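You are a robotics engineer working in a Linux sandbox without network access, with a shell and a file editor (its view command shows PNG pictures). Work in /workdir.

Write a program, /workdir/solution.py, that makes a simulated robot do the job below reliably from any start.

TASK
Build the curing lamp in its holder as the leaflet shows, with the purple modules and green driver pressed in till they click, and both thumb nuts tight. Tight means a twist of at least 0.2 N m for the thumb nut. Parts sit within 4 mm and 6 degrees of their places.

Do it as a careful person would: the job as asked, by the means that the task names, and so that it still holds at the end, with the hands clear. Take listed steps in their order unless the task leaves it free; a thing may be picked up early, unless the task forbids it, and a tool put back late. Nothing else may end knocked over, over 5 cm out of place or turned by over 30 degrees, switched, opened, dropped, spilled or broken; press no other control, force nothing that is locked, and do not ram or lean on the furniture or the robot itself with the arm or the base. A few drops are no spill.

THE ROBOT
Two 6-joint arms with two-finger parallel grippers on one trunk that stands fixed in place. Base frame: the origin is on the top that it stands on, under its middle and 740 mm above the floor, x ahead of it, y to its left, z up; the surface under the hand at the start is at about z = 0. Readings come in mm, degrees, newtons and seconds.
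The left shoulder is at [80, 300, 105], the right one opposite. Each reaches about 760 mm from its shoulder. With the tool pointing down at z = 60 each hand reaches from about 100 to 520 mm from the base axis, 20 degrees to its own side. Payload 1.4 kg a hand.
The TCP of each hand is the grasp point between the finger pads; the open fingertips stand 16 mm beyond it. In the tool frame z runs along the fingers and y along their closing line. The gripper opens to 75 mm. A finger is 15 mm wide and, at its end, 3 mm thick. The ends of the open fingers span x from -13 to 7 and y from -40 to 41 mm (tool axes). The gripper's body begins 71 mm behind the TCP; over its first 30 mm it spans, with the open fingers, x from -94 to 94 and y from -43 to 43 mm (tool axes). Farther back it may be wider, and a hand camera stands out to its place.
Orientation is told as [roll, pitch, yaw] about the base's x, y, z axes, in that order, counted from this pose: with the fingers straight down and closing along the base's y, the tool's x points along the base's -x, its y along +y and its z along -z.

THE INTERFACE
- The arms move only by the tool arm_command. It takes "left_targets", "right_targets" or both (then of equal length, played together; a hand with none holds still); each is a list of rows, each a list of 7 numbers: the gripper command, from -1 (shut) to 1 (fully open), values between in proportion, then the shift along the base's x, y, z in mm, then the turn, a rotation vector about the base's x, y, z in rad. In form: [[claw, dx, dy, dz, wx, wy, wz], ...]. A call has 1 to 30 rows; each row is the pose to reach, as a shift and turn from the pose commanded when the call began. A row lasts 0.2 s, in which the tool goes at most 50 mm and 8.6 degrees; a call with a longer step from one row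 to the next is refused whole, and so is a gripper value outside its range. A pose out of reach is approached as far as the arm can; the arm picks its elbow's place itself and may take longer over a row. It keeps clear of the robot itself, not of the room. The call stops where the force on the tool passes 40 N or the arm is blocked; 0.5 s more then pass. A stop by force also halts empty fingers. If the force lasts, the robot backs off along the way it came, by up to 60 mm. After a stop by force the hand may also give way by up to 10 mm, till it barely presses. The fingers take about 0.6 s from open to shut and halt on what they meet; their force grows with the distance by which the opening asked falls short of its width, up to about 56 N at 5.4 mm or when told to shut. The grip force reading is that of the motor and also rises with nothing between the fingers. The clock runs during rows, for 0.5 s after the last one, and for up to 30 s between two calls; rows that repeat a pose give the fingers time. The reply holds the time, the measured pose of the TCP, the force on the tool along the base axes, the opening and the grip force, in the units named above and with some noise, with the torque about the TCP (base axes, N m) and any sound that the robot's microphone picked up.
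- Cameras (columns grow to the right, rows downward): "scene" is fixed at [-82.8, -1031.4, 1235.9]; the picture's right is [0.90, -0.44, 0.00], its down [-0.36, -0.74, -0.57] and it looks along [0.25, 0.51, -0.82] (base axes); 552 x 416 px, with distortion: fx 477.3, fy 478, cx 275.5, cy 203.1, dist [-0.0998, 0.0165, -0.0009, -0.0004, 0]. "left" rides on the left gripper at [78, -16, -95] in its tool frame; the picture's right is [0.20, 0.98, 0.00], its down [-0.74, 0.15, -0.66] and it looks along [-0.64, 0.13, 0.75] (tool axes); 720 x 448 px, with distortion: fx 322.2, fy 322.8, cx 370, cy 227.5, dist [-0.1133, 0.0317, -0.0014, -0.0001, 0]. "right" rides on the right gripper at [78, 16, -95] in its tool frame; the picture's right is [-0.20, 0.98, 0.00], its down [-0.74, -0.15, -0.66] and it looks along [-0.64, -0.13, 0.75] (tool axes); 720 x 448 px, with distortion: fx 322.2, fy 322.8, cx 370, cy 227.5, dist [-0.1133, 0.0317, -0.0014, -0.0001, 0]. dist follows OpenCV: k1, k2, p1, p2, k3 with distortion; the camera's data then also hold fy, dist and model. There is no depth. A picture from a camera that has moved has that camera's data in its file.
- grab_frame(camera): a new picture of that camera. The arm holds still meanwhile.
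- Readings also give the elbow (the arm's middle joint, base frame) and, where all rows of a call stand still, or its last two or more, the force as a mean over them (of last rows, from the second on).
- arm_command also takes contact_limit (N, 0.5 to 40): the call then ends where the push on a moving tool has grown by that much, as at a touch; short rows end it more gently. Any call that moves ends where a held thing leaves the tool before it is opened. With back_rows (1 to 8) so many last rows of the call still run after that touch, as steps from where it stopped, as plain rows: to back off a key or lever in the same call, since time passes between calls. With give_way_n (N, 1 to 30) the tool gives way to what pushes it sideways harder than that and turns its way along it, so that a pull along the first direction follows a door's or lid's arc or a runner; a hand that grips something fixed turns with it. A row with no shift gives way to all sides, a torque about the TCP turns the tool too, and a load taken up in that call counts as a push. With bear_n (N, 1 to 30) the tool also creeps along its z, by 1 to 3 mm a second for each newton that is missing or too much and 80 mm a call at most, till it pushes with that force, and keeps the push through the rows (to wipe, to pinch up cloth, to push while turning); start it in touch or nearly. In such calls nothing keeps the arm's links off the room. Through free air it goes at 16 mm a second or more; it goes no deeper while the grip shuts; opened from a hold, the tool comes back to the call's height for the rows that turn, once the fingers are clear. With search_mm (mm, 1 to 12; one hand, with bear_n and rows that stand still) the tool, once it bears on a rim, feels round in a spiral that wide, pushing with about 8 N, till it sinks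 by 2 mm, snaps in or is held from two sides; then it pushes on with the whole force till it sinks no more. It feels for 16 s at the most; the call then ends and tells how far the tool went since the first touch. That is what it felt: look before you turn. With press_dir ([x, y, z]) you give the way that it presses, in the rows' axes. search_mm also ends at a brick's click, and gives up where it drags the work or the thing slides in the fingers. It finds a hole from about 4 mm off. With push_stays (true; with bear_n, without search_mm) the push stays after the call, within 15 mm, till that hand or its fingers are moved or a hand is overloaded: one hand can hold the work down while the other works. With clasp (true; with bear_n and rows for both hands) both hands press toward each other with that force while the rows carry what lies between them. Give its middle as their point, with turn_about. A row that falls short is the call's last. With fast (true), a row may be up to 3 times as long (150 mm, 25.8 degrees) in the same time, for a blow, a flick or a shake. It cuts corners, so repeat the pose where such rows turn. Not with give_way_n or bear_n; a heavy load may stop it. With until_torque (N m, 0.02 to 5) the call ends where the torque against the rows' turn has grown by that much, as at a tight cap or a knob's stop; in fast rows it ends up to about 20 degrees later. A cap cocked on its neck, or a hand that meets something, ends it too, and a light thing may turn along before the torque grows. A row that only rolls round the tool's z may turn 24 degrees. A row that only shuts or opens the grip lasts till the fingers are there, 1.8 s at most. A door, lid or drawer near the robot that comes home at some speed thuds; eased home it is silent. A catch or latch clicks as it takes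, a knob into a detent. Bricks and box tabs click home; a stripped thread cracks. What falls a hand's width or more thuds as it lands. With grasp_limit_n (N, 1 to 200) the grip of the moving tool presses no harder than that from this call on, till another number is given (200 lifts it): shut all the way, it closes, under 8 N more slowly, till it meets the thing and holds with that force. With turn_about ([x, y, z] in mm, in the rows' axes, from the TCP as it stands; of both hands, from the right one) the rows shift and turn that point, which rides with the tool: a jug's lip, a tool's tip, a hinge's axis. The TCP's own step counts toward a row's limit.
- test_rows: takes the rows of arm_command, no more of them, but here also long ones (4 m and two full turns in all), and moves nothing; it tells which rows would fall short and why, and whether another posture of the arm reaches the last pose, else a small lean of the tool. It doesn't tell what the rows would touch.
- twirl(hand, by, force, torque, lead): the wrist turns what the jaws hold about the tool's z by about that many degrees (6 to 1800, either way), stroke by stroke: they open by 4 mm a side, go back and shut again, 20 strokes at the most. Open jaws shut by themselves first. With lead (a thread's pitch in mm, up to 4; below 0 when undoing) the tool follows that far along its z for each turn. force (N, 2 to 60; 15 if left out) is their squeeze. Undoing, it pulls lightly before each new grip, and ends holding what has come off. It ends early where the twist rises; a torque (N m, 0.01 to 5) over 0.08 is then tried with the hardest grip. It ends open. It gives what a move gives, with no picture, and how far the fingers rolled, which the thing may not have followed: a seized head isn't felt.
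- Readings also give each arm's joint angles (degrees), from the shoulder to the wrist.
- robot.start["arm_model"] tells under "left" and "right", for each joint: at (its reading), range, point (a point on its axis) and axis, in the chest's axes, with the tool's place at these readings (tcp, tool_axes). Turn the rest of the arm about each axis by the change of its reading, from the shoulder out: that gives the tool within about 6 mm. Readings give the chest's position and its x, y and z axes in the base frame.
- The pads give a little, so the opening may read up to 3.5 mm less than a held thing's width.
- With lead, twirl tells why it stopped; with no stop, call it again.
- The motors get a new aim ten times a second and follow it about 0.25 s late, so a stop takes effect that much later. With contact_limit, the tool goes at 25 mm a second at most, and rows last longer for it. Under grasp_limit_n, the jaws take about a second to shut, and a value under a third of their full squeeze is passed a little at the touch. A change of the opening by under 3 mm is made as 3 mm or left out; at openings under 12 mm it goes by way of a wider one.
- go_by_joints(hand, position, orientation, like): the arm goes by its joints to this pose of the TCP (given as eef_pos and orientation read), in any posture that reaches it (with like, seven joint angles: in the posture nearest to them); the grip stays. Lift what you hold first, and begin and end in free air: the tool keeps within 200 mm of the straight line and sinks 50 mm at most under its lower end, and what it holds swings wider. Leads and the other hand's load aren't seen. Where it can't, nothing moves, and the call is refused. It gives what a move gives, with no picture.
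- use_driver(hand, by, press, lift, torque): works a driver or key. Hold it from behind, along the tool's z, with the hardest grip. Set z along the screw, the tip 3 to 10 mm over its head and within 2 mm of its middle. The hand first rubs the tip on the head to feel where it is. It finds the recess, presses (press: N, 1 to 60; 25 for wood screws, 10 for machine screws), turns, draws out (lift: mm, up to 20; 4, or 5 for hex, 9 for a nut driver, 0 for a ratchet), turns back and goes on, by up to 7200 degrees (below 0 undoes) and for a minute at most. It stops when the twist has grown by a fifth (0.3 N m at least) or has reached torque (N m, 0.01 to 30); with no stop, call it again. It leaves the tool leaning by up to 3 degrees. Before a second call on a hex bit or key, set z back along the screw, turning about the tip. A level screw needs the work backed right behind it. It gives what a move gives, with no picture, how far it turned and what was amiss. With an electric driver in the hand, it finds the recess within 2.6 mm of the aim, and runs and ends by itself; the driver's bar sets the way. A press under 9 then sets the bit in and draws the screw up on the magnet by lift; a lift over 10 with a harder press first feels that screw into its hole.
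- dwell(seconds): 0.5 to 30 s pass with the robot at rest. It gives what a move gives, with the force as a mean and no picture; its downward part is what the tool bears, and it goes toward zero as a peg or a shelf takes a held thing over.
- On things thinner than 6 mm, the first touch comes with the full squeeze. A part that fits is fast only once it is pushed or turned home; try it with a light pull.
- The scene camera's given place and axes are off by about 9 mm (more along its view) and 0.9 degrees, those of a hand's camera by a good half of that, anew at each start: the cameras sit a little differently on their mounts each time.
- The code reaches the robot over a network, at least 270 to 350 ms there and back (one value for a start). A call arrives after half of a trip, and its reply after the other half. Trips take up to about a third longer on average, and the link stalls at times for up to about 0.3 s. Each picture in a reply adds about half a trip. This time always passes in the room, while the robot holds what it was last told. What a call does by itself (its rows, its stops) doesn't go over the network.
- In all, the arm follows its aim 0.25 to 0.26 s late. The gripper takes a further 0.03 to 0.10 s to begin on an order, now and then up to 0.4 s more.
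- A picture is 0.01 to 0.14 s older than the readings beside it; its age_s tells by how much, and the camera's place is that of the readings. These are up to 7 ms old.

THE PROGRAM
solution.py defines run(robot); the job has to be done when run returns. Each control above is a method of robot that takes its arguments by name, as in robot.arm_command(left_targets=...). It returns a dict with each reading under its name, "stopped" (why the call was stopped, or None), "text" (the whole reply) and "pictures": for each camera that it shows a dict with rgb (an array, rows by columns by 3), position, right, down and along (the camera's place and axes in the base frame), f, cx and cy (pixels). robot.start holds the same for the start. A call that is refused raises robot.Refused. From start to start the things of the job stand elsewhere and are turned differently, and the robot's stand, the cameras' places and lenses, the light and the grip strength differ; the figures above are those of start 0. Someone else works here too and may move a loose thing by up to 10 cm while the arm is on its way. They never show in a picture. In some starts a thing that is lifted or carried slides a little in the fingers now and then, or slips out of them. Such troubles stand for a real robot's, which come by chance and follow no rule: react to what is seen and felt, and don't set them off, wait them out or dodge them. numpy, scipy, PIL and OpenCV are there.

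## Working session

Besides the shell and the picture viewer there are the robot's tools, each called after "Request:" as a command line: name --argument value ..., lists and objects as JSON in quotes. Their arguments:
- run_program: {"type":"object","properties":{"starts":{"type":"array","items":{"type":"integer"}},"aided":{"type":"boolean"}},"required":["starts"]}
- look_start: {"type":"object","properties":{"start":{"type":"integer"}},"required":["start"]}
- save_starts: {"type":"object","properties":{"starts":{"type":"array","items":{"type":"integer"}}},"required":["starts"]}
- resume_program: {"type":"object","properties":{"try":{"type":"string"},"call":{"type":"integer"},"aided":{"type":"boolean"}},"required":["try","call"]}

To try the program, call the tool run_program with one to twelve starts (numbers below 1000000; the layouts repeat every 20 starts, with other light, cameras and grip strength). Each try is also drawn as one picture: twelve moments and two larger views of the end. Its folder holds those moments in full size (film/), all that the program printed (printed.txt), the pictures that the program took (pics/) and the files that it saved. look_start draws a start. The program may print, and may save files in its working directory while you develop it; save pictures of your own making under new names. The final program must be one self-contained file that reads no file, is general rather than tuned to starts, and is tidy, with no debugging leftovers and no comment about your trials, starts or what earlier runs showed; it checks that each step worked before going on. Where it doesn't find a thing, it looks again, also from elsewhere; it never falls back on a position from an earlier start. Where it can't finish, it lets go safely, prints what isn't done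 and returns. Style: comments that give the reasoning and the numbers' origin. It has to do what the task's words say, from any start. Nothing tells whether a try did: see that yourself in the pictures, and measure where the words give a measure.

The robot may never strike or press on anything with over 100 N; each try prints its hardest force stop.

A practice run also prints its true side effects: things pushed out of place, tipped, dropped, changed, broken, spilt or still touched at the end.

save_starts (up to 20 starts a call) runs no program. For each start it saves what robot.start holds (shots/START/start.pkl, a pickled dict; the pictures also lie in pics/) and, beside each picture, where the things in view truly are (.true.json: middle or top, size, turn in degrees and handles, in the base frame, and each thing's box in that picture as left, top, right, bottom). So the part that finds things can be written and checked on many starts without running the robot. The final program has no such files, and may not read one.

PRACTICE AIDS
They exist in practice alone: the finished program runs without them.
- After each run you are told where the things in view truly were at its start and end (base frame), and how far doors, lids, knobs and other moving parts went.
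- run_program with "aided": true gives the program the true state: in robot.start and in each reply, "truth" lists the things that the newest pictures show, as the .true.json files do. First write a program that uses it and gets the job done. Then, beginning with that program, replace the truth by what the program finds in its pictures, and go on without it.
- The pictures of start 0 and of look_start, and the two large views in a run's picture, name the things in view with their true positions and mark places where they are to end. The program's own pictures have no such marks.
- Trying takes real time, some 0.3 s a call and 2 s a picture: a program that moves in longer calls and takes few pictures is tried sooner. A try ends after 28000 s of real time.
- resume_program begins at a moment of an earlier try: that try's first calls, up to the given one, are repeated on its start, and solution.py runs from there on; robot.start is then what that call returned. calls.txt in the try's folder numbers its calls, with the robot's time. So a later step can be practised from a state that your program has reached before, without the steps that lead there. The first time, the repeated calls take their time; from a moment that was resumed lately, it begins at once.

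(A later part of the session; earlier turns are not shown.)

View /workdir/o.png

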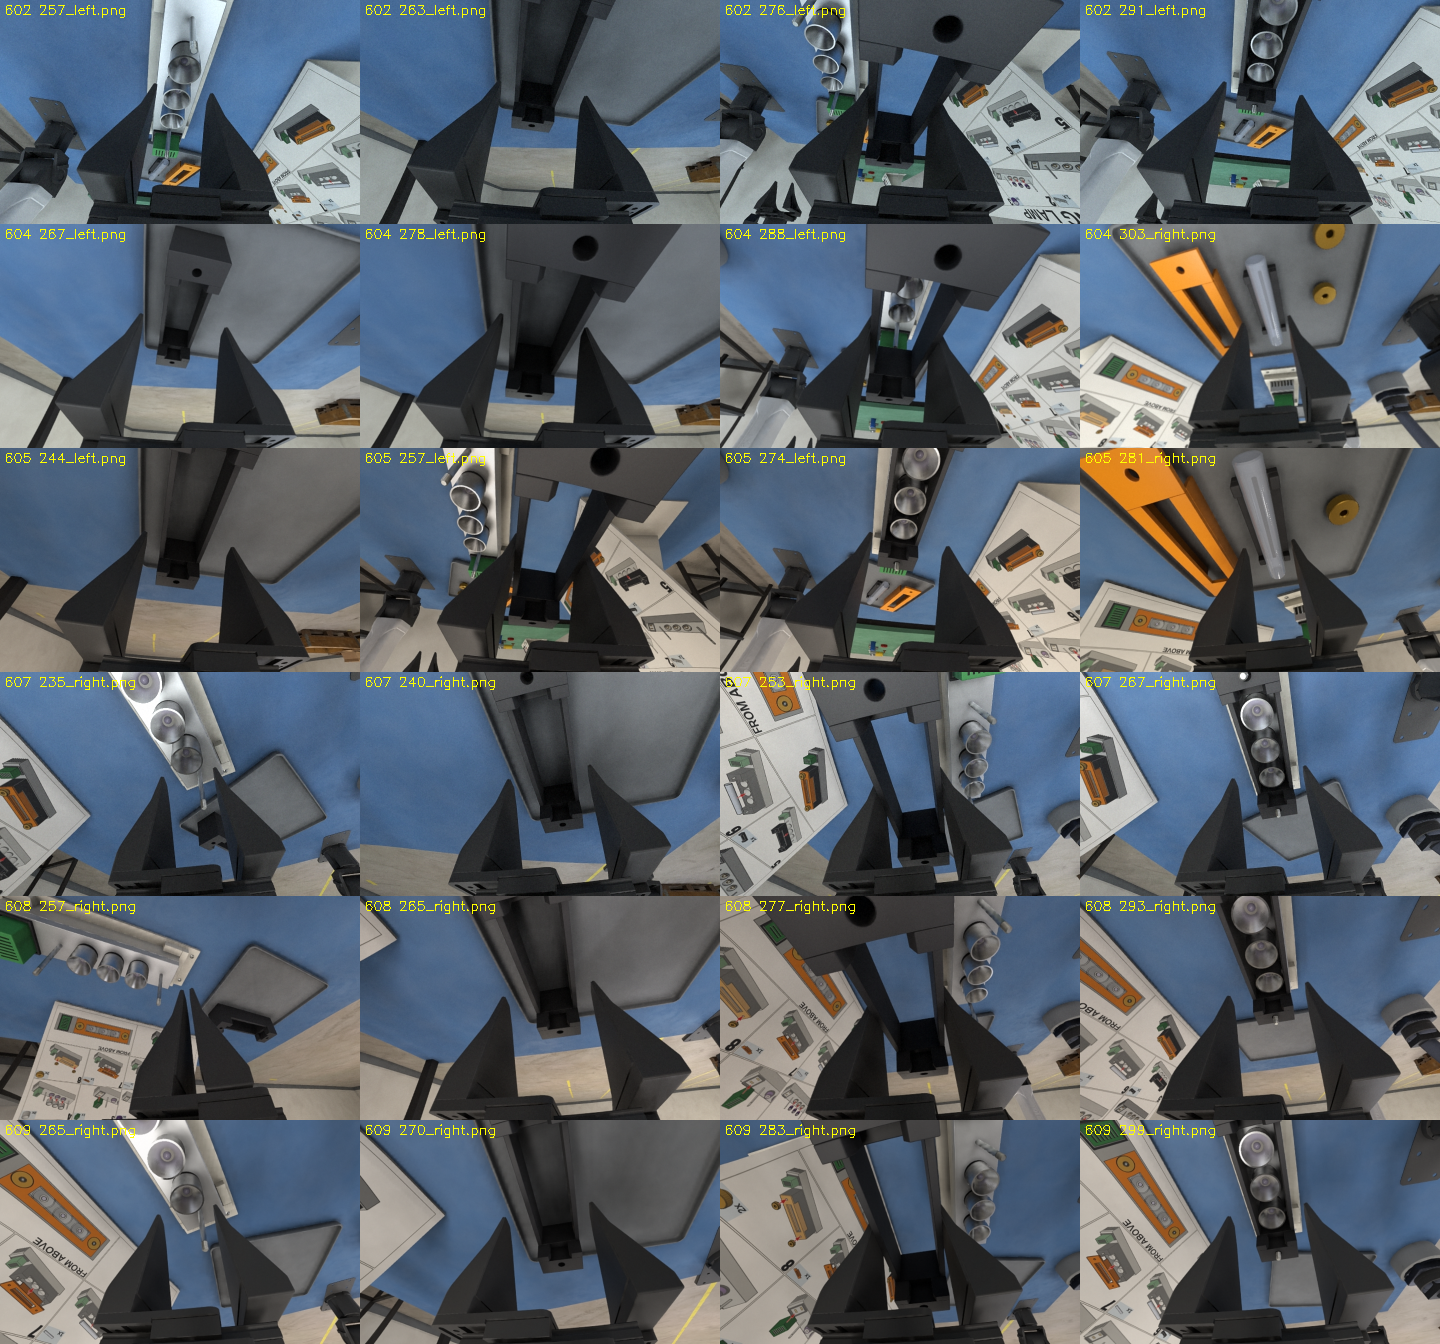

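```bash
cd /workdir; for d in runs/052_* runs/054_*; do echo "${d#runs/} pics $(ls $d/pics/*.png | wc -l) regains at: $(grep go_by_joints $d/calls.txt | cut -d' ' -f1 | tr '\n' ' ') of $(wc -l < $d/calls.txt)"; done; ls runs/054_start604/pics/{28,29,30}*.png; python - <<'E'
import glob,cv2,numpy as np
P=sorted(glob.glob('/workdir/runs/054_start604/pics/2[89]?_*.png'))
cv2.imwrite('/workdir/o.png',np.hstack([cv2.resize(cv2.imread(p),(480,300)) for p in (P[0],P[-1])]))
E
md5sum solution.py final_d.py
```

```text
052_start508 pics 105 regains at: 320  of 517
052_start509 pics 89 regains at: 351 415  of 428
052_start510 pics 90 regains at: 445  of 461
052_start511 pics 90 regains at: 369 445  of 459
052_start512 pics 87 regains at: 383 457  of 468
052_start513 pics 94 regains at: 388 455  of 469
052_start514 pics 84 regains at: 416  of 429
052_start515 pics 97 regains at: 212 307 395 464  of 476
052_start516 pics 87 regains at: 365 439  of 453
052_start517 pics 90 regains at: 357 431  of 444
052_start518 pics 87 regains at: 373 446  of 456
052_start519 pics 95 regains at: 388 455  of 468
054_start600 pics 95 regains at: 234 461  of 473
054_start601 pics 90 regains at: 357 427  of 442
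054_start602 pics 86 regains at: 366 417 455  of 473
054_start603 pics 91 regains at:  of 444
054_start604 pics 101 regains at: 390 472  of 487
054_start605 pics 89 regains at: 371 442  of 453
054_start606 pics 90 regains at: 359 426  of 442
054_start607 pics 83 regains at: 419  of 432
054_start608 pics 94 regains at: 435  of 453
054_start609 pics 100 regains at: 458  of 474
054_start610 pics 87 regains at: 349 414  of 428
054_start611 pics 95 regains at: 461  of 476
runs/054_start604/pics/283_left.png
runs/054_start604/pics/288_left.png
runs/054_start604/pics/299_left.png
runs/054_start604/pics/303_right.png
runs/054_start604/pics/306_right.png
0b7fe77d9422613153f10fe6f0be66b5  solution.py
0b7fe77d9422613153f10fe6f0be66b5  final_d.py
```

View /workdir/o.png

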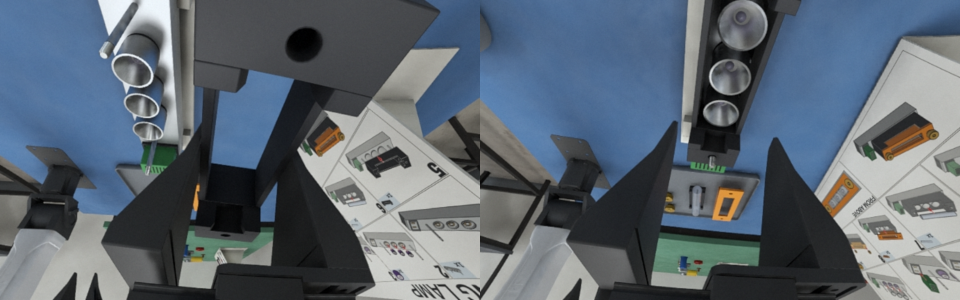

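```bash
cd /workdir; python - <<'E'
import glob,cv2,numpy as np
rows=[]
for d,c in (('052_start515',212),('052_start515',307),('054_start600',234)):
    P=sorted((p for p in glob.glob(f'/workdir/runs/{d}/pics/*.png') if 'scene' not in p),key=lambda p:int(p.split('/')[-1].split('_')[0]))
    N=[int(p.split('/')[-1].split('_')[0]) for p in P];i=np.searchsorted(N,c)
    ims=[]
    for p in P[i-1:i+3]:
        im=cv2.resize(cv2.imread(p),(400,250));cv2.putText(im,d[-3:]+' '+p.split('/')[-1],(4,14),0,.45,(0,255,255),1);ims.append(im)
    rows.append(np.hstack(ims))
cv2.imwrite('/workdir/o.png',np.vstack(rows))
E
sed -n 208,218p runs/052_start515/calls.txt; sed -n 303,312p runs/052_start515/calls.txt; sed -n 230,240p runs/054_start600/calls.txt
```

```text
208 539.1 s grab_frame
209 542.3 s arm_command
210 544.1 s arm_command
211 546.8 s arm_command
212 548.0 s go_by_joints
213 549.7 s arm_command
214 551.2 s arm_command
215 553.4 s arm_command
216 553.9 s grab_frame
217 566.1 s arm_command
218 566.5 s grab_frame
303 790.4 s grab_frame
304 793.5 s arm_command
305 795.3 s arm_command
306 798.0 s arm_command
307 799.2 s go_by_joints
308 800.8 s arm_command
309 802.4 s arm_command
310 805.3 s arm_command
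311 805.7 s grab_frame
312 811.9 s arm_command
230 611.5 s grab_frame
231 614.6 s arm_command
232 616.3 s arm_command
233 618.0 s arm_command
234 619.0 s go_by_joints
235 620.5 s arm_command
236 621.9 s arm_command
237 624.2 s arm_command
238 624.5 s grab_frame
239 637.0 s arm_command
240 637.3 s grab_frame
```

View /workdir/o.png

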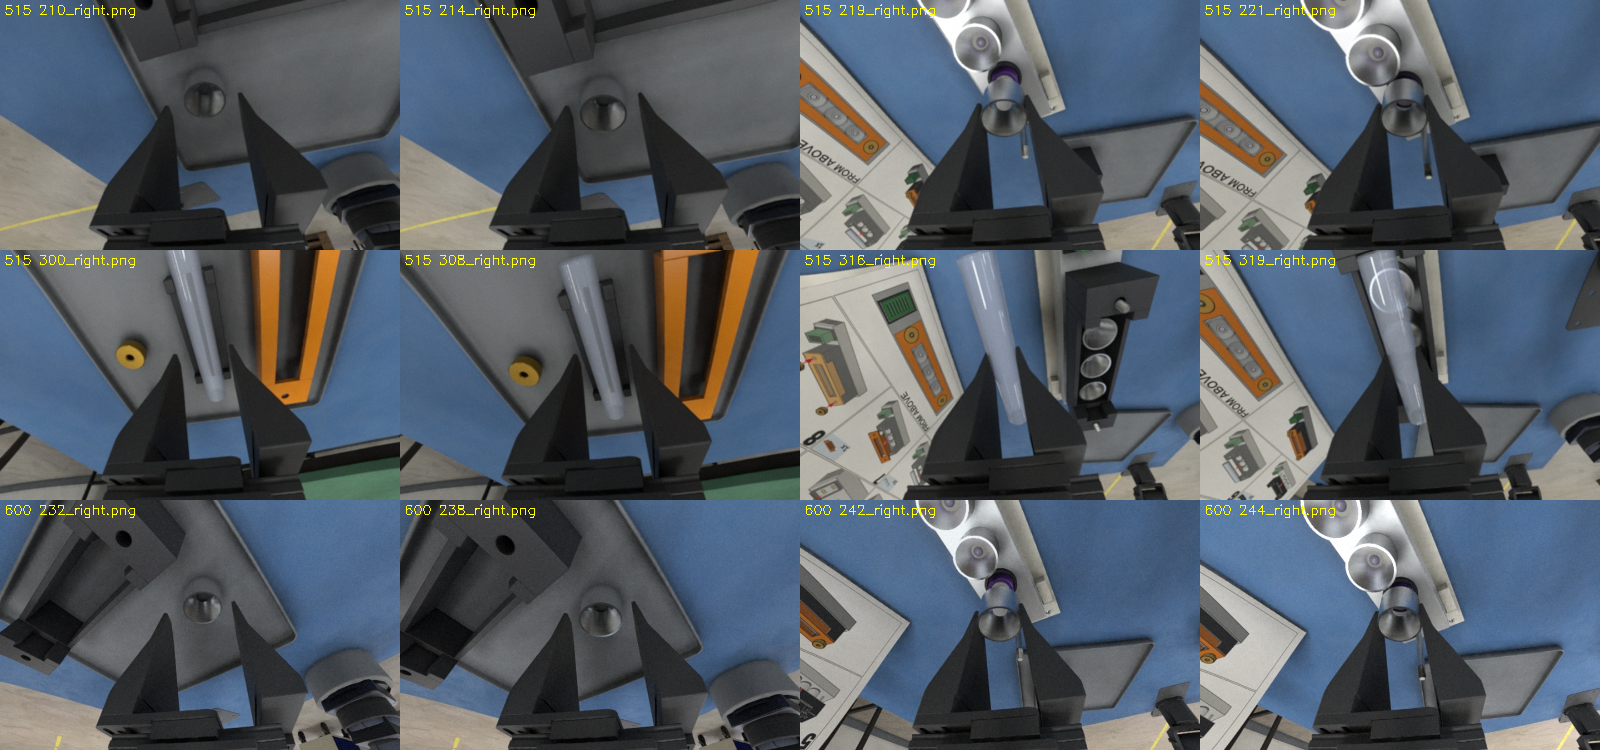

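```bash
cd /workdir; python - <<'E'
import glob,cv2,numpy as np
rows=[]
for d,c in (('052_start515',212),('052_start515',307),('054_start600',234)):
    P=sorted((p for p in glob.glob(f'/workdir/runs/{d}/pics/*.png') if 'scene' not in p and not p.split('/')[-1].startswith('000')),key=lambda p:int(p.split('/')[-1].split('_')[0]))
    G=[int(l.split()[0]) for l in open(f'/workdir/runs/{d}/calls.txt') if 'grab_frame' in l]
    print(len(P),len(G));i=np.searchsorted(G,c)+len(P)-len(G)
    ims=[]
    for p in P[i-1:i+3]:
        im=cv2.resize(cv2.imread(p),(400,250));cv2.putText(im,d[-3:]+' '+p.split('/')[-1],(4,14),0,.45,(0,255,255),1);ims.append(im)
    rows.append(np.hstack(ims))
cv2.imwrite('/workdir/o.png',np.vstack(rows))
E
```

```text
94 94
94 94
92 92
```

View /workdir/o.png

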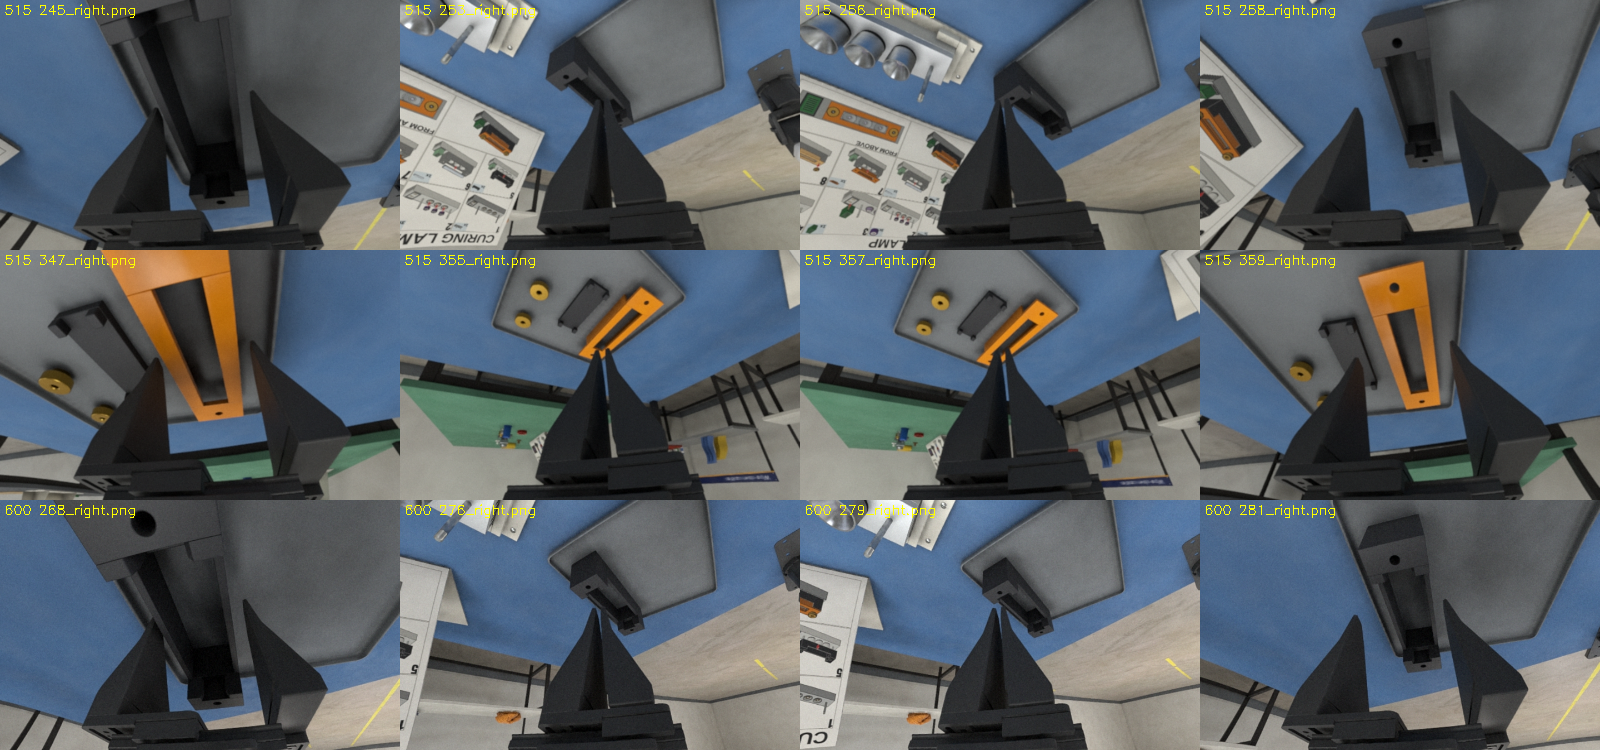

